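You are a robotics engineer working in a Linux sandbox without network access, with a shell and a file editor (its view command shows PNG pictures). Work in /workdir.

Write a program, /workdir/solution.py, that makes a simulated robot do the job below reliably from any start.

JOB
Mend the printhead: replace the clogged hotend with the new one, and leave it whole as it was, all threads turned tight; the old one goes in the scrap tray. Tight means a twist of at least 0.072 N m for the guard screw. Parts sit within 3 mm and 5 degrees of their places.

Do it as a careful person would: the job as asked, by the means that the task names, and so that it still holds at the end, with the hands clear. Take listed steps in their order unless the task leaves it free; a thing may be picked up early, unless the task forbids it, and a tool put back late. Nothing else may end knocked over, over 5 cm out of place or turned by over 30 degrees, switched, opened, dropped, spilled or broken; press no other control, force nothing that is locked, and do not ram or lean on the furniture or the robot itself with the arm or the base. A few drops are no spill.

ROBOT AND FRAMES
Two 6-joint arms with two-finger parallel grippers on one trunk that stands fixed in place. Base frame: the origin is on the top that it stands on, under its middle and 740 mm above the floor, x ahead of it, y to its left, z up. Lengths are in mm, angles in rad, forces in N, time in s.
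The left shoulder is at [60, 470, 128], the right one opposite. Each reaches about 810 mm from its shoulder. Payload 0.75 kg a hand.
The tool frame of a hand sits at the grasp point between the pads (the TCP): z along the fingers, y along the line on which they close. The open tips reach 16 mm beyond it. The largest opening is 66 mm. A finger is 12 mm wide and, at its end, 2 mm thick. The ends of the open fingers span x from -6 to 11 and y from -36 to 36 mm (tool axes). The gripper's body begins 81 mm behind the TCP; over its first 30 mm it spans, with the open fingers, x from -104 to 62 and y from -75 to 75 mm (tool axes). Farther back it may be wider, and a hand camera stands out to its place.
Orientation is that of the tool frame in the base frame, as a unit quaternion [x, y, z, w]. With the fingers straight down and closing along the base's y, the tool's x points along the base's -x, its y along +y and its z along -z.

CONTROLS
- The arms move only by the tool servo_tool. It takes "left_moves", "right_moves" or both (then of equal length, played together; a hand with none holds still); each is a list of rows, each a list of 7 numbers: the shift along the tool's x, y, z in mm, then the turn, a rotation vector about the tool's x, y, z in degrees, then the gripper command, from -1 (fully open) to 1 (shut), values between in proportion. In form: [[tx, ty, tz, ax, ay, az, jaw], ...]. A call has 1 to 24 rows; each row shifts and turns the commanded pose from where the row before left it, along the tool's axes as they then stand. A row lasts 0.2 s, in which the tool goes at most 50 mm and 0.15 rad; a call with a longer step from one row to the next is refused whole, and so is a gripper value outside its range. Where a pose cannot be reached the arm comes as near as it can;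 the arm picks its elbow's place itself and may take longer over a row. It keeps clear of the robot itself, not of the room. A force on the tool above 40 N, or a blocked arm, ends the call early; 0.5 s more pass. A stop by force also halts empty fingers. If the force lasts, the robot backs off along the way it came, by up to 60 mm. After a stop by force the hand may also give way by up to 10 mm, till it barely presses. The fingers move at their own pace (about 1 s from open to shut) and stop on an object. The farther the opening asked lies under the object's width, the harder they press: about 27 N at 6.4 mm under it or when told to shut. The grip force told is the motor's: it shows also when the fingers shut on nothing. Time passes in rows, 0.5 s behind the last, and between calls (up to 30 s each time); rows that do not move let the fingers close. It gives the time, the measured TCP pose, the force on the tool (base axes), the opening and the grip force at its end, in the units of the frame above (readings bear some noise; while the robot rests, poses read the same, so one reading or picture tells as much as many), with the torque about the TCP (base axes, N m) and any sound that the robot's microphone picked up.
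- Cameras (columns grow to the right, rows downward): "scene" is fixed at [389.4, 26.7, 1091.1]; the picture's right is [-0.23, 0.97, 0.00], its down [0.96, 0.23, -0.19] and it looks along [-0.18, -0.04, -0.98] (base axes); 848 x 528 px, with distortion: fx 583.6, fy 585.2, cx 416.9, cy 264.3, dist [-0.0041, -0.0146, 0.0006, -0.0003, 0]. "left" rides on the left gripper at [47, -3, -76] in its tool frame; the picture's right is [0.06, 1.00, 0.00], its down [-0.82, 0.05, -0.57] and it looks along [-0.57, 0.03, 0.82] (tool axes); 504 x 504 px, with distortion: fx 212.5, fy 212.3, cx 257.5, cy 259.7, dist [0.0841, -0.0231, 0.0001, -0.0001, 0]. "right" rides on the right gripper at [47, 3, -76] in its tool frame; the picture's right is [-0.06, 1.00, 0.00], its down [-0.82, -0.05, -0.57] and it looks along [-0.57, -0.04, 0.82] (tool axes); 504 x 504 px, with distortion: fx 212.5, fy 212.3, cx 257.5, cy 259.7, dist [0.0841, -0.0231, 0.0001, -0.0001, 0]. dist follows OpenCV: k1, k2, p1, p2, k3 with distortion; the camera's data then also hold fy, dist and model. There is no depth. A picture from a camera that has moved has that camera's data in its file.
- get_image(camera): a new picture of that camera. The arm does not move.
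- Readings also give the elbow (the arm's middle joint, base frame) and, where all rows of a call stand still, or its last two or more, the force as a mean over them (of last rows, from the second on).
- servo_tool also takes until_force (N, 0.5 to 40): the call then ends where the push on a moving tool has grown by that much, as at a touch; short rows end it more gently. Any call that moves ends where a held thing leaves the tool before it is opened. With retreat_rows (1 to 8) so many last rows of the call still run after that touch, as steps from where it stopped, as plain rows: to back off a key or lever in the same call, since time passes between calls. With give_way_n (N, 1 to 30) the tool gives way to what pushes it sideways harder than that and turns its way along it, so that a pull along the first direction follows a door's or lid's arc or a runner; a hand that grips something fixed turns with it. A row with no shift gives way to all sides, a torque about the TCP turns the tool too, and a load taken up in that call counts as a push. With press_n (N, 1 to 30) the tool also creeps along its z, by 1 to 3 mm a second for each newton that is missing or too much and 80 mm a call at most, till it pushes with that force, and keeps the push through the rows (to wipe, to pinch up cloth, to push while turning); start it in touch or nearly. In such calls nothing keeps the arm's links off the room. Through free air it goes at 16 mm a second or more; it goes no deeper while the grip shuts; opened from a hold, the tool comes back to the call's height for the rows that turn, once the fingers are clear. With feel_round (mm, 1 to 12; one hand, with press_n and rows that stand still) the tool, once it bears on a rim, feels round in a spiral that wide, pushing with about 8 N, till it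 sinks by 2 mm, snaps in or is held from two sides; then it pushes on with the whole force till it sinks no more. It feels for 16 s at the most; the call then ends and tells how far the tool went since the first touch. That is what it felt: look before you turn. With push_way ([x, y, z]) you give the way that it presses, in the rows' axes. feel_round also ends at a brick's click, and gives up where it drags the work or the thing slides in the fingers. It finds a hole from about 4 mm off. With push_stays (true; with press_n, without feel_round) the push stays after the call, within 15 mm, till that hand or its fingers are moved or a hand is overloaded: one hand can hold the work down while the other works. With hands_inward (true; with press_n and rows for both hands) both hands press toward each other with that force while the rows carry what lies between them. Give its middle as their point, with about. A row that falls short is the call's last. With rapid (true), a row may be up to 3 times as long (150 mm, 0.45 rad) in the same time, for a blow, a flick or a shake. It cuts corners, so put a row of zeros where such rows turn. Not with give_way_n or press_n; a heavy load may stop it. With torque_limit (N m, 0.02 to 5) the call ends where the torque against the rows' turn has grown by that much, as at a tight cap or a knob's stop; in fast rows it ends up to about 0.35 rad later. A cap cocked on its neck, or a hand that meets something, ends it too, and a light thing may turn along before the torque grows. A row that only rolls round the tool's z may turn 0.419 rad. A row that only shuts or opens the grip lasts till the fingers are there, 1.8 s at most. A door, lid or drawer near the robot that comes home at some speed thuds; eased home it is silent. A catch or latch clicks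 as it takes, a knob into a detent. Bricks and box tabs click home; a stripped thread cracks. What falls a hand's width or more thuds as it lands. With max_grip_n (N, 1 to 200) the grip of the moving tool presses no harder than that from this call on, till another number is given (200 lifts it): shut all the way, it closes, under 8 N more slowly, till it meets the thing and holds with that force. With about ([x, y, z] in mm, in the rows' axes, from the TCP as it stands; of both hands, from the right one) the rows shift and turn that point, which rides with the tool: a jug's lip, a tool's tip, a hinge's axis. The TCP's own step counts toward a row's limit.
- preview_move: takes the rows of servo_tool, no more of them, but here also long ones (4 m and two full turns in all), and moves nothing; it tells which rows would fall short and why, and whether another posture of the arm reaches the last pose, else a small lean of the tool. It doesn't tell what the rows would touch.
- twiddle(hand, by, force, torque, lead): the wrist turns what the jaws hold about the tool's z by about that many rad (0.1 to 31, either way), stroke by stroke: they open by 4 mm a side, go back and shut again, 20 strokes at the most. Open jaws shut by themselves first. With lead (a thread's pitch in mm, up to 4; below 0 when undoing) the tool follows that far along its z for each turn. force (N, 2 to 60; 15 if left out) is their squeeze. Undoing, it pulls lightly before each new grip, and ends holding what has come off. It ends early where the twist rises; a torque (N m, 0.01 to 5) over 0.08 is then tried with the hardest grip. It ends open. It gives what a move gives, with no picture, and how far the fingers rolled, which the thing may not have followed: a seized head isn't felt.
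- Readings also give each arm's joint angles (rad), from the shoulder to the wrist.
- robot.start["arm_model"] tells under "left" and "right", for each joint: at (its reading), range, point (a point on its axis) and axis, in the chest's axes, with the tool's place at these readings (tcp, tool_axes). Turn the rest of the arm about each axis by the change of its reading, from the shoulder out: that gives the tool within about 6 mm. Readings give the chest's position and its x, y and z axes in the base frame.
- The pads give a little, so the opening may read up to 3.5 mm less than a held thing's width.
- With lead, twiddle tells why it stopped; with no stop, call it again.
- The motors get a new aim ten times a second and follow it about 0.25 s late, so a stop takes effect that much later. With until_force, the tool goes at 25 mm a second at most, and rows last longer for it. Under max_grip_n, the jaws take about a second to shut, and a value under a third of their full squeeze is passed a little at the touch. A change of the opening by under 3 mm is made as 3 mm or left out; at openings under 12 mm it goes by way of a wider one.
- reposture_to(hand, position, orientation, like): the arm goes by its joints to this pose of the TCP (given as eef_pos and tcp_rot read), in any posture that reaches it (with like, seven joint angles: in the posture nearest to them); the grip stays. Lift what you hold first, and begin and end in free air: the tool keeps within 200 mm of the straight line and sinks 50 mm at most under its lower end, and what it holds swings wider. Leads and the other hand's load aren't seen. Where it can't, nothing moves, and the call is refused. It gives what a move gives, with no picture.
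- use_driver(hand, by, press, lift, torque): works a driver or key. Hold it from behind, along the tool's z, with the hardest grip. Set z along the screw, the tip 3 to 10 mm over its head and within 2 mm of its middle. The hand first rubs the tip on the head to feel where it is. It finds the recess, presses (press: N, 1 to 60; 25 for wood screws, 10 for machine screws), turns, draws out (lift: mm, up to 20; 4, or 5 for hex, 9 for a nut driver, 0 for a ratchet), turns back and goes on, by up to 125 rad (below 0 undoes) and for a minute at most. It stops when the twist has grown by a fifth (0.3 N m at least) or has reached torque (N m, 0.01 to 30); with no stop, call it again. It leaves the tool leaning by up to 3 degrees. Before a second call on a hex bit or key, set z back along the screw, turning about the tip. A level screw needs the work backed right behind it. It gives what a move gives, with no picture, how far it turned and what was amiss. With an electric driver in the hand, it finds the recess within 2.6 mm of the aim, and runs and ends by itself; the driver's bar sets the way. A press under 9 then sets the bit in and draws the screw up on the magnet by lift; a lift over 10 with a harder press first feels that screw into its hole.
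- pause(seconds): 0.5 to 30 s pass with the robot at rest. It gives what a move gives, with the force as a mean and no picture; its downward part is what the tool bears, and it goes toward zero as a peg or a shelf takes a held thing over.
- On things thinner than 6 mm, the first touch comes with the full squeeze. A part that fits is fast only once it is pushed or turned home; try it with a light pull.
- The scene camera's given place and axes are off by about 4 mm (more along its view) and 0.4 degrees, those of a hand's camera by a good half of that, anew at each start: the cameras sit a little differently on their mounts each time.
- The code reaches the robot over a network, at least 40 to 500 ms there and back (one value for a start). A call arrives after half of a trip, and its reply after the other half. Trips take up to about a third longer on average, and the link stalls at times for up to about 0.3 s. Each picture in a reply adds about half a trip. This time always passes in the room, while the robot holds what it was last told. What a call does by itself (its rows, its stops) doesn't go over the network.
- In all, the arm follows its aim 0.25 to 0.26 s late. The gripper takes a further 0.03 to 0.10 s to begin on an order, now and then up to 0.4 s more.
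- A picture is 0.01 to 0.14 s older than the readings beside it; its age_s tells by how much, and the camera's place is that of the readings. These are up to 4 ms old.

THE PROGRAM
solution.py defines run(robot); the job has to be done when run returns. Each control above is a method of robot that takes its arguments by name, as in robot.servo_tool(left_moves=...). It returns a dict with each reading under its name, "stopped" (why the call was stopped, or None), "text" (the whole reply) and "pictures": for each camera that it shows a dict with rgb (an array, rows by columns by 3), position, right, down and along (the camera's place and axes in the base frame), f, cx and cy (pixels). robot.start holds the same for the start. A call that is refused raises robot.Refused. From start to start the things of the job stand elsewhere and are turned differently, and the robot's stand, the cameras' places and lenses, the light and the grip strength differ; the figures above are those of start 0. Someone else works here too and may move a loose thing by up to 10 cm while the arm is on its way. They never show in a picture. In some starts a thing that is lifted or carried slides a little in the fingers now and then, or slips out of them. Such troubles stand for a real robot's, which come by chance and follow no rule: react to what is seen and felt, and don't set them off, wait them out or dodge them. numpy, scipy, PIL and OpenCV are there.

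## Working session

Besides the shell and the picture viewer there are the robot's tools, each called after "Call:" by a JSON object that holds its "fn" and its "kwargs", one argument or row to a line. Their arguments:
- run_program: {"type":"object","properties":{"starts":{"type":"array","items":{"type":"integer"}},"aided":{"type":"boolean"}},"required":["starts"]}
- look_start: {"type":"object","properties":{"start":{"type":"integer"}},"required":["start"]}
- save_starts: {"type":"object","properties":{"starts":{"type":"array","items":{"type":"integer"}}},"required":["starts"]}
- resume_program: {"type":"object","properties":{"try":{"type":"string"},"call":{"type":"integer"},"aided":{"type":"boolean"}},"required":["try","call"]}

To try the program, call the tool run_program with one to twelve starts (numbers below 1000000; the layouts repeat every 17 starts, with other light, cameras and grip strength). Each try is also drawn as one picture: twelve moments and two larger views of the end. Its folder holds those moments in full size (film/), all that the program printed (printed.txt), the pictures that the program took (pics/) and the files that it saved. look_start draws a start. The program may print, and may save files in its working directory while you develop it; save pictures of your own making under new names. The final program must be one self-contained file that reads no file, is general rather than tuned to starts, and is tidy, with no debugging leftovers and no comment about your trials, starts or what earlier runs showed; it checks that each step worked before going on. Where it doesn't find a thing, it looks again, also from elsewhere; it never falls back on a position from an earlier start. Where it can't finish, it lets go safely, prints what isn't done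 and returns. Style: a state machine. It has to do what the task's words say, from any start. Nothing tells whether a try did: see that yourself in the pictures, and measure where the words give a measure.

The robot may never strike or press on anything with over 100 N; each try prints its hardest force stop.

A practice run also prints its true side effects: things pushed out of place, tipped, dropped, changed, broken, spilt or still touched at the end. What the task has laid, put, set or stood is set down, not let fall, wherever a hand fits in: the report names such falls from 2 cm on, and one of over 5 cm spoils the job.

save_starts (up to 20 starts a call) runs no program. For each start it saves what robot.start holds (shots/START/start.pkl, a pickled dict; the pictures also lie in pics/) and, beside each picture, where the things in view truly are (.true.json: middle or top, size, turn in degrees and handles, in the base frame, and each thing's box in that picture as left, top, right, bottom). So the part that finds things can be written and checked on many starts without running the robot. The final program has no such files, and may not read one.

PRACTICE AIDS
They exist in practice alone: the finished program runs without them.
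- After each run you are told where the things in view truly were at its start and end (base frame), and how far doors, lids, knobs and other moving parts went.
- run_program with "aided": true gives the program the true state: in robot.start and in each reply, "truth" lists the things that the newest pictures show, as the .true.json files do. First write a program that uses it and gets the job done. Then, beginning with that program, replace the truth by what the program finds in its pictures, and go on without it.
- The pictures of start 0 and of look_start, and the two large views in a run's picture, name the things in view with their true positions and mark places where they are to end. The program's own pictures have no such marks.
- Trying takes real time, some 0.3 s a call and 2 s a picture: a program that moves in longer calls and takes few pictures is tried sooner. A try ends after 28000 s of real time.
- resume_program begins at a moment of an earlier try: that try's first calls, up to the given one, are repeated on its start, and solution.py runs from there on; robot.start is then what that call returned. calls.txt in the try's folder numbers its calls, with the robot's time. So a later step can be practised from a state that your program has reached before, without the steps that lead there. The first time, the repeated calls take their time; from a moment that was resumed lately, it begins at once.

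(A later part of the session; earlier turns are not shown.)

```bash
cd /workdir && cat src/40_arm.py
```

```text
# --------------------------------------------------------------------------- the arms

UPPER_ARM, ELBOW_OFFSET, FOREARM, HAND = np.hypot(60, 300), np.arctan2(60, 300), 300.0, 199.8
FULL_OPENING = 66.0
HAND_BALLS = [(0, 0, -96, 35), (45, 0, -90, 28), (-45, 0, -100, 28), (-76, 0, -108, 30), (0, 0, -135, 38), (0, 0, -170, 35)]
JOINT_SAG = np.array([0, -0.012, -0.011, 0, -0.002, 0])
JOINT_PLAY = np.array([0.004, 0.0105, 0.008, 0.003, 0.0025, 0.006])
JOINT_STIFFNESS = np.array([240.0, 240.0, 240.0, 75.0, 75.0, 15.0]) * 1000


def jaw_for(opening):
    return float(np.clip(1 - 2 * opening / FULL_OPENING, -1, 1))


def path_between(start, end, step, turn_step=0.11):
    """Evenly spaced poses along the straight way from start to end, end included."""
    turn = turn_of(inverse(start) @ end)
    count = int(max(1, np.ceil(norm(end[:3, 3] - start[:3, 3]) / step), np.ceil(norm(turn) / turn_step)))
    return [pose(start[:3, 3] + (end[:3, 3] - start[:3, 3]) * share, (start @ pose(turn=turn * share))[:3, :3])
            for share in np.arange(1, count + 1) / count]


class Arm:
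    """One arm: its kinematics, what its readings are off by, and moves to true poses."""

    def __init__(self, robot, side):
        self.robot, self.side = robot, side
        model = robot.start["arm_model"][side]
        self.shoulder = np.array(model["point"][1]) + robot.start["chest position"]
        self.sense = np.sign(model["axis"][0][2])
        self.limits = np.delete(model["range"], 2, 0)
        self.note(robot.start)
        self.command = self.read.copy()
        self.jaw = jaw_for(self.opening)
        self.mount = inverse(self.read) @ Picture(robot.start["pictures"][side]).camera
        self.other = None
        self.errors = np.zeros(12)
        self.stand_doubt = np.array([4, 4, 2, 0.003, 0.003, 0.003])
        self.sightings = []
        self.slack = np.zeros(6)
        self.slack_pose = self.read
        self.weight = 0.0
        self.lag = np.c_[JOINT_SAG, JOINT_PLAY]
        self.trim = np.zeros(3)
        self.lag_doubt = np.tile(np.diag([0.004, 0.002]) ** 2, (6, 1, 1))

    # ---- kinematics

    def links(self, q):
        """The elbow's and the wrist's place and the tool's pose at joint angles q."""
        base = spin(Z, self.sense * q[0])[:3, :3]
        elbow = self.shoulder + base @ [np.sin(q[1] + ELBOW_OFFSET), 0, np.cos(q[1] + ELBOW_OFFSET)] * UPPER_ARM
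        forearm = base @ spin(Y, q[1] + q[2])[:3, :3]
        wrist = elbow + forearm[:, 2] * FOREARM
        turn = forearm @ (spin(Z, self.sense * q[3]) @ spin(Y, q[4]) @ spin(Z, self.sense * q[5]))[:3, :3]
        return elbow, wrist, pose(wrist + turn[:, 2] * HAND, turn)

    def forward(self, q):
        return self.links(q)[2]

    def slopes(self, q, point=(0, 0, 0)):
        """How a point of the tool moves with each joint."""
        return np.column_stack([apply(self.forward(q + nudge) - self.forward(q), point) for nudge in np.eye(6) * 1e-4]) * 1e4

    def joints(self, tool):
        """Joint angles for a tool pose, elbow up; stretched out toward it if it is too far."""
        wrist = tool[:3, 3] - tool[:3, 2] * HAND - self.shoulder
        heading = np.arctan2(wrist[1], wrist[0])
        bend = np.arccos(np.clip((wrist @ wrist - UPPER_ARM ** 2 - FOREARM ** 2) / (2 * UPPER_ARM * FOREARM), -1, 1))
        lean = np.arctan2(norm(wrist[:2]), wrist[2]) - np.arctan2(FOREARM * np.sin(bend), UPPER_ARM + FOREARM * np.cos(bend))
        rest = (spin(Z, heading) @ spin(Y, lean + bend))[:3, :3].T @ tool[:3, :3]
        return np.array([self.sense * heading, lean - ELBOW_OFFSET, bend + ELBOW_OFFSET,
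                         self.sense * np.arctan2(rest[1, 2], rest[0, 2]), np.arccos(np.clip(rest[2, 2], -1, 1)),
                         self.sense * np.arctan2(rest[2, 1], -rest[2, 0])])

    def heading(self, point):
        return np.arctan2(point[1] - self.shoulder[1], point[0] - self.shoulder[0])

    def reaches(self, tool):
        """Whether the arm gets to a true pose with room to spare in all joints, and without a straight wrist."""
        q = self.joints(tool)
        read = q - self.errors[:6]
        return bool((read > self.limits[:, 0] + 0.04).all() and (read < self.limits[:, 1] - 0.04).all()
                    and q[2] > ELBOW_OFFSET + 0.42 and q[4] > 0.25 and abs(q[3]) < 1.7)

    def balls(self, q, opening=None):
        """The fingers (ten balls), the hand and the forearm at joint angles q, as rows of x, y, z and radius."""
        half = (self.opening if opening is None else opening) / 2
        pairs = np.array([(2.5, half + 2, 10, 6), (2, half + 6, -8, 12), (0, half + 12, -35, 17), (0, half + 14, -62, 22),
                          (0, 50, -96, 28)])
        hand = np.vstack([pairs, pairs * (1, -1, 1, 1), HAND_BALLS])
        elbow, wrist, tool = self.links(q)
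        return np.vstack([np.c_[apply(tool, hand[:, :3]), hand[:, 3]], np.c_[np.linspace(wrist, elbow, 7), np.full(7, 36)]])

    def trunk_balls(self, q):
        """The arm's foot and its upper arm, likewise."""
        foot = np.c_[self.shoulder - [(0, 0, 75), (0, 0, 10)], [80, 100]]
        return np.vstack([foot, np.c_[np.linspace(self.shoulder, self.links(q)[0], 7), np.full(7, 36)]])

    # ---- from readings to true poses and back

    def note(self, reply):
        """Takes in the readings of a reply. The joints tell the hand's turn more steadily than its quaternion does."""
        self.reply = reply
        self.read = pose(reply[self.side + "_eef_pos"], self.forward(np.delete(reply[self.side + "_joint angles"], 2))[:3, :3])
        self.opening = reply[self.side + "_opening"]
        self.heard = reply.get("heard") or ""

    def call(self, control, **arguments):
        reply = control(**arguments)
        self.note(reply)
        self.other.note(reply)

    def modelled(self, read, errors):
        return from_twist(errors[6:]) @ self.forward(self.joints(read) + errors[:6])

    def true(self, read=None):
        """The true pose at a reading: joint and base errors, and near the last sighting what these left over."""
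        read = self.read if read is None else read
        apart = twist_of(inverse(self.slack_pose) @ read)
        nearness = np.exp(-(norm(apart[:3]) / 120) ** 2 - (norm(apart[3:]) / 0.8) ** 2)
        return self.modelled(read, self.errors) @ from_twist(self.slack * nearness)

    @property
    def pose(self):
        return self.true()

    def reading_for(self, target):
        read = target
        for _ in range(5):
            read = read @ inverse(self.true(read)) @ target
        return read

    def sighted(self, tool, covariance):
        """Takes in that the tool was seen to be truly at this pose."""
        whiten = np.linalg.inv(np.linalg.cholesky(covariance + np.diag([0.6] * 3 + [0.003] * 3) ** 2))
        others = [s for s in self.sightings if norm(twist_of(inverse(s[0]) @ self.read) * (1, 1, 1, 100, 100, 100)) > 20]
        self.sightings = others[-24:] + [(self.read, tool, whiten)]
        sigma = np.r_[0.008, 0.012, 0.015, 0.05, 0.05, 0.05, self.stand_doubt]

        def misses(errors):
            return np.concatenate([w @ twist_of(inverse(self.modelled(r, errors)) @ t) for r, t, w in self.sightings]
                                  + [errors / sigma])

        for _ in range(2 if len(self.sightings) < 3 else 1):
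            miss = misses(self.errors)
            slopes = np.column_stack([misses(self.errors + nudge) - miss for nudge in np.diag(sigma * 1e-3)]) * 1e3
            self.errors = self.errors - np.linalg.lstsq(slopes, miss, rcond=None)[0] * sigma
        self.slack = twist_of(inverse(self.modelled(self.read, self.errors)) @ tool)
        self.slack_pose = self.read

    def anchor(self):
        """Moves the frame of the sightings onto the arm's own stand, and gives that change."""
        change = inverse(level(from_twist(self.errors[6:]), 0))
        self.sightings = [(read, change @ tool, whiten) for read, tool, whiten in self.sightings]
        self.errors[6:] = twist_of(change @ from_twist(self.errors[6:]))
        return change

    # ---- the hand's camera

    def picture(self, blank=True):
        self.call(self.robot.pause, seconds=0.5)
        picture = Picture(self.robot.get_image(camera=self.side)["pictures"][self.side])
        picture.camera = self.pose @ self.mount
        if blank:
            blank_fingers(picture, self.mount, self.opening)
        return picture

    def facing(self, point, turn, tilt, distance, aside=14):
        """The pose from which the camera sees a point aside of the fingers' way. The angles are in degrees."""
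        tool = leaning((0, 0, 0), self.heading(point) + turn * DEG, tilt * DEG)
        return shift(*(point - apply(tool, self.mount[:3, 3] + distance * spin(Y, -aside * DEG)[:3, 2]))) @ tool

    def calibrate_camera(self):
        """Finds where the camera truly sits on the hand from the outline of the fingers."""
        picture, fingers, given = self.picture(blank=False), finger_shape(self.opening), self.mount

        def mount(x):
            return shift(*x[:3]) @ given @ pose(turn=x[3:])

        steps = np.arange(-8, 8.1, 1)
        places = grid(steps, steps, steps)
        scores = contrast(picture, fingers, [inverse(given) @ shift(*-place) for place in places], 0.9)
        fit = Fit(picture, lambda x: [(fingers, inverse(mount(x)))], [3, 3, 3, 0.003, 0.003, 0.003], (3, 2, 1.5),
                  np.r_[places[scores.argmax()], 0, 0, 0])
        if fit.share[0] > 0.8:
            self.mount = mount(fit.x)
        return fit.share[0] > 0.8

    # ---- moving
    # A joint trails its command by a sag and, with the way that it last turned, by its play: both are learnt.

    def send(self, commands, opening=None, **options):
        """Plays commanded poses, a row each or more where they lie far apart."""
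        if opening is not None:
            self.jaw = jaw_for(opening)
        commands = [part for start, end in zip([self.command] + commands, commands) for part in path_between(start, end, 48, 0.14)]
        for first in range(0, len(commands), 24):
            rows, command = [], self.command
            for following in commands[first:first + 24]:
                step, command = twist_of(inverse(command) @ following), following
                rows.append([*map(float, step[:3]), *map(float, step[3:] / DEG), self.jaw])
            self.call(self.robot.servo_tool, **{self.side + "_moves": rows}, **options)
            self.command = command
            short = [f"the {key}" for key in self.reply if "out of reach" in key]
            why = self.reply["stopped"] or "".join(short)
            if why:
                self.hold()
                raise Trouble(why)

    def hold(self):
        """Commands the pose that the arm is in outright, where it is not known what the commanded pose has become."""
        self.command = self.aim(self.joints(self.read))
        with contextlib.suppress(self.robot.Refused):
            self.call(self.robot.reposture_to, hand=self.side, position=self.command[:3, 3].tolist(),
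                      orientation=Rotation.from_matrix(self.command[:3, :3]).as_quat().tolist(),
                      like=self.reply[self.side + "_joint angles"])

    def bend(self, q, weight=None):
        """How far the joints yield to a weight in the hand."""
        return self.slopes(q)[2] * (self.weight if weight is None else weight) / JOINT_STIFFNESS

    def aim(self, q, way=0):
        """The command that brings the joints to q, turning the given ways."""
        return self.forward(q + self.lag[:, 0] + way * self.lag[:, 1] + self.bend(q))

    def follow(self, path, opening=None, touch=False, **options):
        """Leads the joints through a list of angles. With touch, things may be in the way, and nothing is learnt."""
        at = self.joints(self.read)
        leg, commands = np.zeros(6), []
        for q in path:
            step = np.where(np.abs(q - at) > 0.0012, q - at, 0)
            leg, at = np.where(leg * step < 0, step, leg + step), at + step
            commands.append(self.aim(at, np.sign(leg)))
        self.send(commands, opening, **options)
        if not touch:
            self.learn_lag(np.sign(leg) * (np.abs(leg) > 0.004))

    def move(self, target, step=25.0, **options):
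        """Goes straight to a true pose, by so many mm a row."""
        self.follow([self.joints(tool) for tool in path_between(self.read, self.reading_for(target), step)], **options)

    def learn_lag(self, way):
        gap = wrap(self.joints(self.command) - self.joints(self.read)) - self.bend(self.joints(self.read))
        for joint, (lag, doubt) in enumerate(zip(self.lag, self.lag_doubt)):
            shares = np.array([1, way[joint]])
            miss = gap[joint] - lag @ shares
            if not way[joint]:
                miss = np.sign(miss) * max(0, abs(miss) - lag[1] - 0.002)
            if miss:
                doubt += np.diag([0.0006 ** 2 + (abs(miss) > 0.009) * miss ** 2, 0.0002 ** 2])
                gain = doubt @ shares / (shares @ doubt @ shares + 0.0016 ** 2)
                lag += gain * miss
                doubt -= np.outer(gain, shares @ doubt)
        self.lag[:, 1] = np.clip(self.lag[:, 1], 0.5 * JOINT_PLAY, 1.8 * JOINT_PLAY)
        self.trim = np.zeros(3)

    def approach(self, target, run):
        """Comes to a true pose from the end of run, with a run-up in every joint, so that their friction acts the same each time."""
        wanted = self.reading_for(target)
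        goal, above = self.joints(wanted), self.joints(shift(*run) @ wanted)
        along = unit(run) @ self.slopes(goal)
        way = np.sign(np.select([np.abs(above - goal) > 0.002, np.abs(along) > 20], [above - goal, along], (1, 1, 1, -1, 1, 1)))
        back = goal + way * np.maximum(np.abs(above - goal), 0.012)
        self.follow([back, back, (goal + above) / 2, goal], touch=True)

    def settle(self, target, within=0.5, tries=6, point=(0, 0, 0), run=10 * Z):
        """Comes down on a true pose again and again, trimming the aim, till a point of the tool ends where it should."""
        for attempt in range(tries):
            self.approach(shift(*self.trim) @ target, run)
            miss = apply(target, point) - apply(self.pose, point)
            if norm(miss * (1, 1, 0.5)) < within:
                break
            self.trim = np.clip(self.trim + miss * max(0.45, 0.8 - 0.2 * attempt), -4, 4)

    def nudge(self, *offsets):
        """Shifts the command by each offset in turn, which leaves every joint's friction as it is."""
        self.send([shift(*offset) @ self.command for offset in offsets])

    def feel(self, width, force):
        """Feels round on a rim for the way in, and pushes home."""
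        self.call(self.robot.servo_tool, **{self.side + "_moves": [[0] * 6 + [self.jaw]] * 2}, press_n=force, feel_round=width)
        self.hold()

    def press(self, forces):
        """Pushes straight down with one force after the other, and keeps the hand upright and over its place."""
        home = self.read.copy()
        lead = wrap(self.joints(self.command) - self.joints(home))
        give = self.bend(self.joints(home), -1)
        for force in forces:
            goal = self.joints(shift(0, 0, self.read[2, 3] - home[2, 3]) @ home)
            lead += 0.7 * (goal - self.joints(self.read))
            self.send([self.forward(goal + lead + give * force)])
            yield force

    def ease(self):
        """Takes the push out of the command, so that the hand stays where it is when it lets go."""
        q = self.joints(self.read)
        lead = wrap(self.joints(self.command) - self.joints(self.aim(q)))
        self.send([self.aim(q, np.clip(lead / self.lag[:, 1], -0.8, 0.8))])

    def grip(self, opening, **options):
        self.send([self.command] * 2, opening, **options)
        return self.opening
```

```bash
cd /workdir && cat src/50_bench.py
```

```text
# --------------------------------------------------------------------------- the bench: what is where

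MARGIN = 22.0
ON_TABLE = (3, 3, 1.5, 0.01, 0.01, 0.05)
SPOTTED = (8, 8, 2, 0.01, 0.01, 0.12)
IN_HAND = (1.5, 1.5, 1.5, 0.03, 0.03, 0.03)


def apart(these, those):
    """The least gap between two sets of balls."""
    return (np.linalg.norm(these[:, None, :3] - those[:, :3], axis=2) - these[:, 3:] - those[:, 3]).min()


class Thing:
    """A thing, where it is (in the base frame, or on a hand or another thing) and how well that is known."""

    def __init__(self, name, shape, rest=0.0):
        self.name, self.shape, self.rest = name, shape, rest
        self.on = self.place = None
        self.grip_play = np.ones(6)
        self.loosen(ON_TABLE)

    @property
    def pose(self):
        return self.place if self.on is None else self.on.pose @ self.place

    @property
    def middle(self):
        return apply(self.pose, self.shape.mark)

    @property
    def vague(self):
        """Whether the thing has not been seen from close by where it now is."""
        return self.place is None or self.doubt[0, 0] > 5 ** 2

    def put(self, frame, on=None, doubt=ON_TABLE):
        self.on, self.place = on, frame if on is None else inverse(on.pose) @ frame
        self.loosen(doubt)

    def loosen(self, doubt):
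        self.doubt = np.diag(np.square(doubt, dtype=float))

    def rides(self, *carriers):
        return self in carriers or self.on in carriers or (isinstance(self.on, Thing) and self.on.rides(*carriers))


class Room:
    """A map, made from pictures, of how far each spot lies from anything but bare table."""

    CORNER, STEP = np.array([-200.0, -480.0]), 4.0

    def __init__(self, pictures):
        xs, ys = (np.arange(low, high, self.STEP) for low, high in zip(self.CORNER, (500, 480)))
        cells = grid(xs, ys, [0.0]).reshape(len(xs), len(ys), 3)
        central = (np.abs(cells[..., 0] - 120) < 170) & (np.abs(cells[..., 1]) < 350)
        bare = np.zeros(central.shape, bool)
        for picture in pictures:
            shown = picture.shows(cells) & (apply(inverse(picture.camera), cells)[..., 2] > 30)
            colour = sample(picture.log, picture.pixels(cells)) @ np.transpose([PALE, GREEN, BRIGHT])
            off = np.abs(colour - np.median(colour[shown & central], axis=0))
            bare |= shown & (off < (0.17, 0.07, 0.6)).all(2)
        self.map = cv2.distanceTransform(np.uint8(np.pad(bare[1:-1, 1:-1], 1)), cv2.DIST_L2, 5) * self.STEP

    def __call__(self, points):
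        return sample(self.map, ((points[:, :2] - self.CORNER) / self.STEP)[:, ::-1])


class Route:
    """Plans an arm's way between two sets of joint angles. gap(q) tells how much room there is at each."""

    def __init__(self, arm, start, goal, gap):
        self.arm, self.start, self.goal, self.gap = arm, start, goal, gap
        self.ends = [(arm.forward(q), gap(q)) for q in (start, goal)]

    def steps(self, a, b):
        way = norm(self.arm.forward(a)[:3, 3] - self.arm.forward(b)[:3, 3])
        count = int(max(way / 28, np.abs(b - a)[:5].max() / 0.09, abs(b - a)[5] / 0.12)) + 1
        return list(np.linspace(a, b, count + 1)[1:]) if np.abs(b - a).max() > 1e-4 else []

    def clear(self, q, margin):
        """Whether there is that margin at q; near the ends of the way, about as much as there will do."""
        place = self.arm.forward(q)[:3, 3]
        return self.gap(q) > min(margin, *(gap + margin / 90 * norm(place - tool[:3, 3]) for tool, gap in self.ends)) - 3

    def raised(self, tool, height, inward):
        """Joint angles for a tool pose lifted to a height, and drawn toward the shoulder as far as it needs."""
        pull = unit(np.r_[self.arm.shoulder[:2] - tool[:2, 3], 0])
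        places = (shift(*(pull * way + Z * (height - tool[2, 3]))) @ tool for way in range(inward, inward + 200, 20))
        return self.arm.joints(next(filter(self.arm.reaches, places), tool))

    def over_the_top(self, margin):
        """The straight way, or the lowest one that goes up, across and down."""
        top = max(tool[2, 3] for tool, _ in self.ends)
        for rise, inward in ((None, 0), (0, 0), (30, 0), (70, 0), (30, 90), (130, 0), (130, 90), (200, 0), (200, 120)):
            corners = [self.raised(tool, top + rise, inward) for tool, _ in self.ends if rise is not None]
            stops = [self.start, *corners, self.goal]
            path = [q for a, b in zip(stops, stops[1:]) for q in self.steps(a, b)] or [self.goal]
            if all(self.clear(q, margin) for q in path):
                return path

    def roundabout(self, margin):
        """A way found by growing clear ways from both ends till two meet. The hand tilts little more than at the ends."""
        arm, dice, trees = self.arm, np.random.default_rng(0), ([[self.start]], [[self.goal]])
        most_tilt = max(tilt_of(tool) for tool, _ in self.ends) + 0.3

        def fit(q):
            return arm.reaches(arm.forward(q)) and tilt_of(arm.forward(q)) < most_tilt and self.clear(q, margin)

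        def nearest(tree, q):
            return min(tree, key=lambda way: norm((way[-1] - q) * (1, 1, 1, 0.4, 0.4, 0.2)))

        for turn in range(400):
            aim = self.start + (self.goal - self.start) * dice.random() + dice.normal(size=6) * (0.3, 0.4, 0.4, 0.1, 0.3, 0.2)
            way = nearest(trees[turn % 2], aim)
            grown = list(itertools.takewhile(fit, self.steps(way[-1], aim)))
            if grown:
                way = way + grown + grown[-1:]
                trees[turn % 2].append(way)
                other = nearest(trees[1 - turn % 2], way[-1])
                link = self.steps(way[-1], other[-1])
                if all(map(fit, link)):
                    return (way + link + other[::-1])[::1 - 2 * (turn % 2)]

    def plan(self):
        """A list of joint angles that leads from the start to the goal, or None."""
        ways = (find(margin) for margin in (MARGIN, 9) for find in (self.over_the_top, self.roundabout))
        return next(filter(None, ways), None)


class Bench:
    """Keeps track of the things, looks for them, and leads the arms among them."""

    def __init__(self, robot, arms, nest, things):
        self.robot, self.arms, self.nest, self.all = robot, arms, nest, things
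        self.scene_change = np.eye(4)

    @property
    def things(self):
        return [thing for thing in self.all if thing.place is not None]

    # ---- looking

    def scene_picture(self):
        picture = Picture(self.robot.get_image(camera="scene")["pictures"]["scene"])
        picture.camera = self.scene_change @ picture.camera
        return picture

    def observe(self, arm, *subjects, picture=None, hand=(1.2, 0.006)):
        """Fits the subjects, what they carry and, if the printhead is near, the hand's pose to a picture of the hand.

        Gives for each thing the share of its outline that was where the fit has it.
        """
        picture = picture or arm.picture()
        tool, to_camera = arm.pose, inverse(picture.camera)
        near_nest = norm(picture.camera[:3, 3] - self.nest.middle) < 340 and picture.shows(self.nest.pose[None, :3, 3])[0]
        drawn = [thing for thing in self.things if thing.rides(*subjects, *[self.nest] * int(near_nest))
                 and (thing.shape is not SCREW or thing in subjects)]
        roots = {arm: np.diag(np.repeat(hand, 3))} if near_nest else {}
        roots.update({thing: np.linalg.cholesky(thing.doubt + np.diag([0.08] * 3 + [0.001] * 3) ** 2)
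                      for thing in drawn if thing is not self.nest})
        slots = {item: slice(6 * k, 6 * k + 6) for k, item in enumerate(roots)}
        hands = {other: other.pose for other in self.arms}

        def change(item, x):
            return from_twist(roots[item] @ x[slots[item]]) if item in roots else np.eye(4)

        def pose_at(item, x):
            if isinstance(item, Arm):
                return hands[item] @ change(item, x)
            own = item.place @ about(item.shape.mark, change(item, x))
            return own if item.on is None else pose_at(item.on, x) @ own

        def scene(x):
            view = inverse(pose_at(arm, x) @ arm.mount)
            return [(thing.shape, view @ pose_at(thing, x)) for thing in drawn]

        start = np.zeros(6 * len(roots))
        for item, root in roots.items():
            shape, frame = (PRINTHEAD, self.nest.pose) if item is arm else (item.shape, item.pose)
            width = np.linalg.norm(root * np.array([1, 1, 1, 50, 50, 50])[:, None], 2)
            if width > 2.0:
                view = inverse(pose_at(arm, start) @ arm.mount)

                def frame_at(x):
                    if item is arm:
                        return inverse(tool @ from_twist(root @ x) @ arm.mount) @ frame
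                    return view @ frame @ about(shape.mark, from_twist(root @ x))

                start[slots[item]] = scatter(picture, shape, frame_at, width)
        blockers = [(thing.shape, to_camera @ thing.pose) for thing in self.things if thing not in drawn]
        fit = Fit(picture, scene, np.ones(len(start)), (7, 5, 3, 2, 1.5), start, blockers)
        shares = {thing: fit.hits[k] / max(fit.shown[k], 8) for k, thing in enumerate(drawn)}
        if near_nest and shares[self.nest] > 0.45 and fit.hits[drawn.index(self.nest)] > 20:
            arm.sighted(pose_at(arm, fit.x), roots[arm] @ fit.covariance[:6, :6] @ roots[arm].T)
        for thing in drawn:
            if thing in roots and shares[thing] > 0.45:
                thing.place = thing.place @ about(thing.shape.mark, change(thing, fit.x))
                thing.doubt = roots[thing] @ fit.covariance[slots[thing], slots[thing]] @ roots[thing].T
        return shares

    def spot(self, thing, pictures, span=None, shape=None):
        """Searches pictures for a thing on the table, everywhere or within span of its last place.

        A thing that was seen from close by and is still there keeps its pose.
        """
        region = {} if span is None else {"middle": thing.middle[:2], "span": (span, span)}
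        blockers = [(MAST, np.eye(4))] + [(other.shape, other.pose) for other in self.things if not other.rides(thing)]
        found = []
        for picture in pictures:
            found += search(picture, shape or thing.shape, thing.rest, blockers=blockers, **region)
            if any(sure > 0.62 for sure, _ in found):
                break

        def merit(pair):
            return pair[0] - (0 if thing.place is None else 0.03 * abs(wrap(yaw_of(pair[1]) - yaw_of(thing.pose))))

        found = [pair for pair in found if pair[0] > 0.48]
        if found:
            frame = level(max(found, key=merit)[1], thing.rest)
            if thing.vague or norm(apply(frame, thing.shape.mark) - thing.middle) > 25:
                thing.put(frame, doubt=SPOTTED)
        return bool(found)

    def lookouts(self):
        """Pictures from the scene camera, then from the free hands at one lookout after the other."""
        yield self.scene_picture()
        for radius, turn in ((230, 0), (330, 0.45), (330, -0.4), (230, 0.9)):
            for arm in self.arms:
                if not self.load(arm) and self.travel(arm, self.perch(arm, radius, turn), must=False):
                    yield arm.picture()

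    def find(self, thing, **options):
        if not self.spot(thing, self.lookouts(), **options):
            raise Trouble(f"the {thing.name} is not to be seen")

    def sight(self, arm, thing, least=0.5):
        """Brings a thing on the table up to date from where the hand is. Tells whether it was about where it should be."""
        picture, before, known = arm.picture(), thing.pose, not thing.vague

        def way():
            return norm(thing.middle - apply(before, thing.shape.mark))

        share = self.observe(arm, thing, picture=picture)[thing]
        if share < 0.7:
            seen = thing.place, thing.doubt
            thing.loosen(SPOTTED)
            found = self.spot(thing, [picture], 140)
            unmoved = found and known and way() < 12
            if found and not unmoved and self.observe(arm, thing, picture=picture)[thing] > max(share + 0.1, 0.55):
                return False
            thing.place, thing.doubt = seen
            if share < (0.3 if unmoved else least):
                thing.loosen(SPOTTED)
                raise Trouble(f"the {thing.name} is not where it was")
        return way() < 8 and abs(wrap(yaw_of(thing.pose) - yaw_of(before))) < 0.12

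    def visit(self, thing, **options):
        """Has a close look at a thing on the table, with the nearer of the free hands that get there."""
        for arm in sorted(self.arms, key=lambda arm: norm(arm.shoulder - thing.middle)):
            views = ([arm.facing(thing.middle, turn, tilt, distance)]
                     for distance in (180, 230, 290) for tilt in (10, 30) for turn in (0, 40, -40))
            poses = None if self.load(arm) else self.choose(arm, views, 35, 15, ignore=[arm.other])
            if poses and self.travel(arm, poses[0], FULL_OPENING, must=False):
                return self.sight(arm, thing, **options)

    # ---- moving among the things

    def load(self, arm):
        return [thing for thing in self.things if thing.rides(arm)]

    def carried(self, arm):
        """Points all over what a hand holds, in the tool's frame."""
        into = inverse(arm.pose)
        return np.vstack([np.zeros((0, 3))] + [apply(into @ thing.pose, thing.shape.points) for thing in self.load(arm)])

    def bulk(self, arm, q, opening=None, carried=None):
        """What a hand holds, the hand and its forearm at joint angles q, as balls."""
        carried = self.carried(arm) if carried is None else carried
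        return np.vstack([np.c_[apply(arm.forward(q), carried), np.full(len(carried), 1.0)], arm.balls(q, opening)])

    def clearance(self, arm, ignore=(), opening=None, table=True, laden=True):
        """A function that gives, for joint angles, the least gap between the arm with its load and all else."""
        carried = self.carried(arm) if laden else np.zeros((0, 3))
        obstacles = [(MAST, np.eye(4))] + [(thing.shape, inverse(thing.pose)) for thing in self.things
                                           if not thing.rides(arm, *ignore)]
        other = arm.other
        other_q = other.joints(other.pose)
        others = np.vstack([other.trunk_balls(other_q)] + [other.balls(other_q)] * (other not in ignore))

        def gap(q):
            balls = self.bulk(arm, q, opening, carried)
            gaps = [(shape.distance(apply(into, balls[:, :3])) - balls[:, 3]).min() for shape, into in obstacles]
            low = balls if table else balls[balls[:, 3] > 20]
            return min(*gaps, apart(balls, others), apart(balls[:-7], arm.trunk_balls(q)), (low[:, 2] - low[:, 3]).min())

        return gap

    def choose(self, arm, options, good=MARGIN, least=4.0, **settings):
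        """Of lists of poses, the first that the arm reaches with a good gap, or else the one with the best gap."""
        gap, best = self.clearance(arm, **settings), (least, None)
        for poses in options:
            if all(arm.reaches(tool) for tool in poses):
                room = min(gap(arm.joints(tool)) for tool in poses)
                if room >= good:
                    return poses
                if room > best[0]:
                    best = room, poses
        return best[1]

    def perch(self, arm, radius=230, turn=0.0):
        """A pose high over the arm's own side of the table, from which its camera overlooks the middle."""
        heading = arm.heading((200, 0)) - turn * np.sign(arm.heading((200, 0)))
        return leaning((*(arm.shoulder[:2] + radius * np.array([np.cos(heading), np.sin(heading)])), 330), heading, 0)

    def travel(self, arm, target, opening=None, must=True, meet=False):
        """Takes the hand to a true pose by a way that keeps clear of everything.

        Unless the two are to meet, the other hand first goes to its perch if it is in the way.
        """
        other = arm.other
        start, goal = arm.joints(arm.pose), arm.joints(target)
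        if not meet and other.pose[2, 3] < 320:
            theirs = self.bulk(other, other.joints(other.pose))
            if min(apart(self.bulk(arm, q), theirs) for q in np.linspace(start, goal, 6)[1:]) < MARGIN / 2:
                self.travel(other, self.perch(other), meet=True)
        gap = self.clearance(arm, opening=max(arm.opening, opening or 0))
        path = arm.reaches(target) and (must or gap(goal) >= 10) and Route(arm, start, goal, gap).plan()
        if not path:
            if must:
                raise Trouble(f"the {arm.side} hand has no clear way")
            return False
        offsets = np.linspace(arm.joints(arm.read) - start, arm.joints(arm.reading_for(target)) - goal, len(path) + 1)[1:]
        arm.follow(np.array(path) + offsets, opening)
        return True
```

```bash
cd /workdir && cat dev/e44.py && cat dev/mk.sh && cat dev/dbg.py | head -150 && cat dev/tr.sh dev/st.sh dev/ed.py
```

```text
def body(j, n=4):
    for k in range(n):
        for st in ('guard_off', 'guard_on'):
            for _ in range(3):
                if j.attempt(getattr(j, st)): break
            else: return
#!/bin/bash
# usage: mk.sh 'python expression for run(robot)' [extra files]
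cd /workdir; e="$1"; shift; cat src/*.py dev/harness.py "$@" > solution.py; printf "\n\ndef run(robot):\n    $e\n" >> solution.py; python3 -m py_compile solution.py; python3 -m pyflakes solution.py 2>/dev/null | head


# ---- development helpers
import pickle as _pk, os as _os
np.set_printoptions(suppress=True, linewidth=200, precision=2)
_K = np.array([1, 1, 1, 1 / DEG, 1 / DEG, 1 / DEG])
class Tap:
    """Logs every call to log.pkl (pictures only by number)."""
    def __init__(s, r): s._r = r; s.start = r.start; s.Refused = r.Refused; s.log = []; s.n = 0
    def __getattr__(s, k):
        f = getattr(s._r, k)
        def g(**kw):
            r = f(**kw); s.n += 1
            s.log.append((s.n, k, kw, {a: b for a, b in r.items() if a != 'pictures'})); return r
        return g
    def save(s): _pk.dump(s.log, open('log.pkl', 'wb'))
def say(a, tag, H=np.eye(4)):
    T = inverse(H) @ a.true(); r = a.reply
    print(f'[{a.robot.n}] {tag}: t={r["clock"]:.0f} tip', apply(T, [0, 0, TIP]), 'z', T[:2, 2] / DEG, 'yaw %.1f' % (yaw_of(T) / DEG), 'F', a.force.round(1), 'Tz', r[a.side + '_ft_torque'][2], 'op', a.opening, r[a.side + '_gripper_force'], r['stopped'] or '', r.get('sound', ''))
def overlay(pic, placed, name, z=2):
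    im = cv2.resize(pic.rgb.astype('uint8'), None, fx=z, fy=z, interpolation=cv2.INTER_CUBIC)
    for rows, (sh, T) in zip(visible_edges(pic, placed), placed):
        for p in pic.project(apply(T, rows[:, :3])): cv2.circle(im, tuple(int(v) for v in np.round((p * z + (z - 1) / 2) * 16)), 14, (255, 0, 255), -1, cv2.LINE_AA, 4)
    cv2.imwrite(name, im[..., ::-1])
def ck(a, name):
    print('CK', name, a.robot.n)
    _pk.dump((a.robot.n, {k: v for k, v in a.__dict__.items() if k not in ('robot', 'reply')}), open(f'ck_{name}.pkl', 'wb'))
def restore(robot, run, name):
    import glob
    a = Arm.__new__(Arm); robot.n, d = _pk.load(open(glob.glob(f'/workdir/runs/{run}*/ck_{name}.pkl')[0], 'rb')); a.__dict__.update(d); a.robot = robot
    a.note(robot.start if a.side + '_eef_pos' in robot.start else robot.pause(seconds=0.5)); return a
#!/bin/bash
# compact trace: tr.sh NNN[_startK] [from-pattern] [to-pattern]
sed -E 's/array//g; s/ +/ /g; s/\[ /[/g; s/ \]/]/g; s/:0\.([0-9][0-9])/\1/g; s/:1\.00/99/g; s/\.0([],])/\1/g; s/\. / /g; s/\.\]/]/g; s/np.float64//g; s/ screw0*\b//; s/\(.H., \(([^)]*)\)\)/H\1/g' $(ls -d /workdir/runs/$1 /workdir/runs/$1* 2>/dev/null | awk "length(\$0)<m||!m{m=length(\$0);s=\$0}END{print s}")/trace.txt | sed -n "/${2:-.}/,${3:+/}${3:-\$}${3:+/}p"
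#!/bin/bash
# step summary
dev/tr.sh "$@" | grep -E '^===|->|##|!!' | cut -c1-170
import glob
def sub(f,a,b,n=1):
    f=glob.glob(f'/workdir/src/{f}*.py')[0] if f.isdigit() else f
    s=open(f).read(); assert a in s,(f,a); assert n==0 or s.count(a)==n,(f,a,s.count(a)); open(f,'w').write(s.replace(a,b))
def between(f,a,b,new):
    f=glob.glob(f'/workdir/src/{f}*.py')[0] if f.isdigit() else f
    s=open(f).read(); i=s.index(a); j=s.index(b,i+1) if b else len(s); open(f,'w').write(s[:i]+new+s[j:])
```

```bash
cd /workdir && cat src/10_geometry.py src/30_shapes.py
```

```text
import contextlib
import itertools

import cv2
import numpy as np
from scipy.spatial.transform import Rotation

# --------------------------------------------------------------------------- geometry
# Poses are 4 x 4 matrices; lengths are in mm and angles in rad.

X, Y, Z = np.eye(3)
DEG = np.pi / 180


def pose(position=(0, 0, 0), turn=(0, 0, 0)):
    """A pose from a position and a rotation (a rotation vector or a matrix)."""
    out = np.eye(4)
    turn = np.asarray(turn, float)
    out[:3, :3] = turn if turn.ndim == 2 else cv2.Rodrigues(turn)[0]
    out[:3, 3] = position
    return out


def shift(x=0.0, y=0.0, z=0.0):
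    return pose((x, y, z))


def spin(axis, angle):
    return pose(turn=np.asarray(axis, float) * angle)


def inverse(frame):
    return pose(-frame[:3, :3].T @ frame[:3, 3], frame[:3, :3].T)


def apply(frame, points):
    return np.asarray(points, float) @ frame[:3, :3].T + frame[:3, 3]


def turn_of(frame):
    return Rotation.from_matrix(frame[:3, :3]).as_rotvec()


def twist_of(frame):
    return np.r_[frame[:3, 3], turn_of(frame)]


def from_twist(twist):
    return pose(twist[:3], twist[3:])


def yaw_of(frame):
    return np.arctan2(frame[1, 0], frame[0, 0])


def tilt_of(frame):
    return np.arccos(min(1.0, abs(frame[2, 2])))


def wrap(angle):
    return (angle + np.pi) % (2 * np.pi) - np.pi


def norm(vector):
    return float(np.linalg.norm(vector))


def unit(vectors):
    return vectors / (np.linalg.norm(vectors, axis=-1, keepdims=True) + 1e-12)


def flat(x, y, yaw=0.0, z=0.0):
    """The pose of a thing that stands level."""
    return pose((x, y, z), Z * yaw)


def downward(position, yaw):
    """A tool pose with the fingers straight down and the camera's side toward yaw."""
    return pose(position, Z * yaw) @ spin(X, np.pi)


def leaning(position, heading, tilt):
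    """A tool pose whose fingers lean from straight down toward a heading, the camera below them."""
    return downward(position, heading + np.pi) @ spin(Y, -tilt)


def about(point, change):
    """A change of pose made about a point."""
    return shift(*point) @ change @ shift(*np.negative(point))


def level(frame, height):
    """The level pose that is nearest to frame."""
    return flat(frame[0, 3], frame[1, 3], yaw_of(frame), height)


class Trouble(Exception):
    """A step did not work."""


# --------------------------------------------------------------------------- what the things look like
# The printhead's frame lies on the table under the carriage's middle, x from the nozzle to the motor.
# Each part is described where it sits in that frame.

POST_X, POST_Y = -7.0, 30.0
HEAD_TOP, RECESS, THREAD = 61.0, 3.3, 4.0
TIP = 16.0


def nest_edges(eye):
    return [outline(rectangle(-71.5, 71.5, -47.5, 47.5, 6), 5.7, 12.5, eye, TEAL),
            outline(hole(rectangle(-67.2, 67.2, -43, 43, 8)), None, 12.5, eye, TEAL),
            outline(rectangle(-80, 80, -65.9, 65.9, 10), 0, 3.7, eye, PALE)]


def carriage_edges(eye):
    rows = [outline(circle(41.1, 0, 7.85, 16), 40.9, 40.9, eye, DARK),
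            outline(rectangle(-9.8, -3.9, -12.1, 12.1, 2.5, 1.5), 10.8, None, eye, ORANGE)]
    for side in (1, -1):
        rows += [outline(circle(POST_X, side * 29.9, 2.33, 10), 53.5, 53.5, eye, DARK),
                 cylinder((POST_X, side * 29.9, 15), (POST_X, side * 29.9, 29), 7.05, eye, BRIGHT),
                 outline(rectangle(-9.8, -3.9, *sorted((side * 6.8, side * 12.1)), 1.5, 1.2), None, 27.3, eye, ORANGE)]
    return rows


def post_holes(top, eye, colour):
    return [outline(hole(circle(POST_X, side * POST_Y, 4.25)), None, top, eye, colour) for side in (1, -1)]


def guard_edges(eye):
    return [outline(rectangle(-52, 0, -38, 38, 3.5, 7), 54.3, 57, eye, YELLOW),
            outline(hole(circle(-29, 0, 17.8, 24)), 54.3, 57, eye, YELLOW)]


def duct_edges(eye):
    ring = rectangle(-52.1, 0.1, -38.1, 38.1, 3.5, 6.5)
    beside_rim = (ring[:, 2] < 0) & (np.abs(ring[:, 1]) < 24)
    return [outline(ring[~beside_rim], 39.4, 43.5, eye, GREEN)] + post_holes(43.5, eye, GREEN)


def fan_edges(eye):
    return [outline(circle(-29, 0, 6.87, 16), 52.5, 52.5, eye, BRIGHT)]


def clamp_edges(eye):
    return [outline(rectangle(-14.1, 0.1, -37.7, 37.7, 2.5, 4), 31.3, 39.5, eye, RED)] + post_holes(39.5, eye, RED)


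def hotend_shape(clogged):
    """The new hotend has a blue sock on its block; the clogged one is dark, with orange plastic round its nozzle."""
    def hotend_edges(eye):
        rim = circle(0, 23, 8, 22)
        rim = rim[(((eye[1:] - rim[:, :2]) * rim[:, 2:]).sum(1) > 0) == (eye[0] < 0)]
        radial = np.c_[np.zeros(len(rim)), rim[:, 2:]]
        block = silhouette((-57.6, -44.4, -10.2, 10.2, 11.7, 34), 2.8, eye, DARK if clogged else BLUE, 1.7)
        return [block[np.abs(block[:, 7]) < 0.5] if clogged else block,
                cylinder((-39, 0, 23), (-18, 0, 23), 11, eye, DARK if clogged else PALE, 4),
                cylinder((-8.5, 0, 23), (-5, 0, 23), 6, eye, ANY, 1.5),
                edges(np.c_[np.full(len(rim), -0.6), rim[:, :2]], unit(radial + X), np.cross(radial, X), ANY)]

    boxes = [(-57, -46, -9, 9, 13, 33), (-42, -15, -8, 8, 13, 34), (-15, 0, -5, 5, 17, 30), (-65, -58, -4, 4, 19, 27)]
    body = [((x, y, 23), STEEL, 0.22) for x, y in ((-34, 0), (-22, 5), (-22, -5), (-12, 0), (-5, 0))]
    if clogged:
        return Shape(hotend_edges, boxes, (-29, 0, 28), DARK, 3.0, body + [((-60, 0, 26), ORANGE, 0.15)])
    return Shape(hotend_edges, boxes, (-51.5, 0, 28), PURE_BLUE, 3.0, body + [((-51, 0, 26), PURE_BLUE, 0.55)] * 3)


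def screw_edges(eye):
    return [outline(circle(0, 0, 4.05, 20), HEAD_TOP - 1.3, HEAD_TOP - 1.3, eye, STEEL)]


def driver_edges(eye):
    """The electric driver: its frame lies at the bit's tip, z up its axis, x along its way bar."""
    rows = [silhouette((-20.6, 20.6, -20.3, 20.3, 111.7, 219.4), 4.7, eye, GREEN),
            cylinder((0, 0, 8), (0, 0, 76), 3.1, eye, ANY), cylinder((0, 0, 93), (0, 0, 96), 14.4, eye, DARK, 1.5)]
    if abs(eye[1]) > 45:
        pad = rectangle(-12.85, 12.85, 126, 189.5, 4)
        outward = np.c_[pad[:, 2], np.zeros(len(pad)), pad[:, 3]]
        points = np.c_[pad[:, 0], np.full(len(pad), np.sign(eye[1]) * 21.5), pad[:, 1]]
        rows.append(edges(points, outward, np.cross(outward, Y), (0.3, -1.0, 0.2)))
    return rows


def bar_shape(red_side, red_out):
    """The driver's way bar, with its red end toward the given side of x. With that end out, it drives screws in."""
    def bar_edges(eye):
        ends = ((red_side, 30 if red_out else 20, RED), (-red_side, 20 if red_out else 30, GREEN))
        return [silhouette((*sorted((side * 12, side * length)), -5, 5, 98, 106), 0.5, eye, colour, 1.5) for side, length, colour in ends]

    return Shape(bar_edges, [(-14, 14, -12, 12, 90, 111)], (0, 0, 102))


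def block_edges(eye):
    """The tool block: its frame lies under the electric driver's hole, y toward the hand screwdriver."""
    ring = rectangle(-35, 35, -52.5, 137.5, 8)
    return [cylinder((0, 83.5, 128), (0, 83.5, 184), 15, eye, YELLOW, 4),
            outline(ring, 70, 70, eye, (0.8, 0.8, 0.4)), outline(ring, 0, None, eye, DARK),
            outline(circle(0, 0, 5.1, 14), 70, 70, eye, DARK)]


def tray_edges(eye):
    return [outline(rectangle(-64, 64, -54, 54, 6), 0, 26, eye, RED)]


def leaflet_edges(eye):
    """The leaflet: its frame lies at the middle of its page's foot, x toward its back."""
    ring = rectangle(0, 297, -210, 210, 12)
    page = np.array([(0.451, 0, 0.892), Y])
    return [edges(ring[:, :2] @ page, ring[:, 2:] @ page, ring[:, :1:-1] @ page, WHITE)]


NEST = Shape(nest_edges, [(-79, 79, -65, 65, 0, 3), (-66, 66, -42, 42, 0, 10)])
CARRIAGE = Shape(carriage_edges, [(19, 64, -22, 22, 12, 41), (1, 20, -19, 19, 12, 33), (32, 50, -28, -21, 12, 36),
                                  (-13, -1, 24, 36, 12, 32), (-13, -1, -36, -24, 12, 32),
                                  (-11, -3, 26, 34, 32, 53), (-11, -3, -34, -26, 32, 53)])
GUARD = Shape(guard_edges, [(-52, 0, -38, 38, 54, 57)], (-26, 0, 57), YELLOW)
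DUCT = Shape(duct_edges, [(-52, 0, -38, 38, 40, 43.5), (-50, -17, -21, 21, 10, 40)], (-26, 0, 44), GREEN)
FAN = Shape(fan_edges, [(-49, -9, -20, 20, 44, 53)], (-29, 0, 53))
CLAMP = Shape(clamp_edges, [(-14, 0, -37, 37, 32, 39.5)], (-7, 0, 40), RED, 3.0)
NEW_HOTEND = hotend_shape(clogged=False)
OLD_HOTEND = hotend_shape(clogged=True)
SCREW = Shape(screw_edges, [(-3, 3, -3, 3, 58, HEAD_TOP)], (0, 0, HEAD_TOP), STEEL)
PRINTHEAD = Shape(lambda eye: nest_edges(eye) + guard_edges(eye),
                  [(-52, 0, -38, 38, 54, 57), (-52, 0, -36, 36, 32, 44), (-64, 64, -22, 22, 10, 41), (-79, 79, -65, 65, 0, 3)],
                  GUARD.mark, YELLOW, 6.0)
DRIVER = Shape(driver_edges, [(-19, 19, -19, 19, 111, 219), (-10, 10, -10, 10, 82, 110), (-2, 2, -2, 2, 0, 82)],
               (0, 0, 165), GREEN, 6.0)
BLOCK = Shape(block_edges, [(-34, 34, -52, 137, 0, 69), (-11, 11, 72, 95, 70, 196)], (0, 83.5, 155), YELLOW, 6.0)
MAST = Shape(lambda eye: [], [(-42, 42, -42, 42, 0, 95)] + [(-0.29 * z - 22, -0.29 * z + 22, -19, 19, z + 70, z + 115)
                                                            for z in range(20, 600, 45)])
TRAY = Shape(tray_edges, [(-65, 65, -55, 55, 0, 4), (-64, -61, -54, 54, 0, 25), (61, 64, -54, 54, 0, 25),
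                          (-64, 64, -54, -51, 0, 25), (-64, 64, 51, 54, 0, 25)], (0, 0, 10), RED, 8.0)
LEAFLET = Shape(leaflet_edges, [(0.505 * z + 8, 193 - 0.2 * z, -209, 209, 0, z + 14) for z in np.linspace(0, 250, 11)],
                (67, 0, 132), WHITE, 16.0)


def finger_lines(opening):
    """For each finger, in the tool's frame: the corners of its outline as the hand's camera sees it."""
    corners = np.array([(13.67, 13.45, -10), (8.87, 0.69, TIP), (8.87, 0, TIP), (-1.25, -0.05, TIP), (-10.58, 2.52, -10)])
    return [(corners + (0, opening / 2, 0)) * (1, side, 1) for side in (1, -1)]


def finger_shape(opening):
    rows = []
    for corners, side in zip(finger_lines(opening), (1, -1)):
        for first, outward, shares in ((0, X, np.linspace(0, 0.9, 14)), (2, -Y * side, np.linspace(0.2, 0.8, 8)),
                                       (3, -Y * side, np.linspace(0.1, 1.3, 14))):
            way = corners[first + 1] - corners[first]
            rows.append(edges(corners[first] + shares[:, None] * way, outward, unit(way), DARK))
    return Shape(lambda eye: rows)


def blank_fingers(picture, mount, opening):
    """Marks what the fingers and the gripper hide in a hand camera's picture."""
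    hidden = np.zeros(picture.clear.shape, np.uint8)
    for corners, side in zip(finger_lines(opening), (1, -1)):
        back, far = corners[1] + 2.6 * (corners[0] - corners[1]), corners[3] + 3 * (corners[4] - corners[3])
        knuckle = np.array([(29, opening / 2 + 4, -45), (29, 95, -45), (-25, 95, -62), (-25, opening / 2 + 4, -62)])
        for polygon in ([back, corners[1], corners[3], far, far + (0, side * 90, 0)], knuckle * (1, side, 1)):
            dense = np.vstack([np.linspace(a, b, 12) for a, b in zip(polygon, np.roll(polygon, -1, 0))])
            cv2.fillPoly(hidden, [np.round(picture.project(apply(inverse(mount), dense))).astype(np.int32)], 1)
    hidden[int(0.93 * len(hidden)):] = 1
    picture.clear[cv2.dilate(hidden, np.ones((7, 7), np.uint8)) > 0] = 0
```

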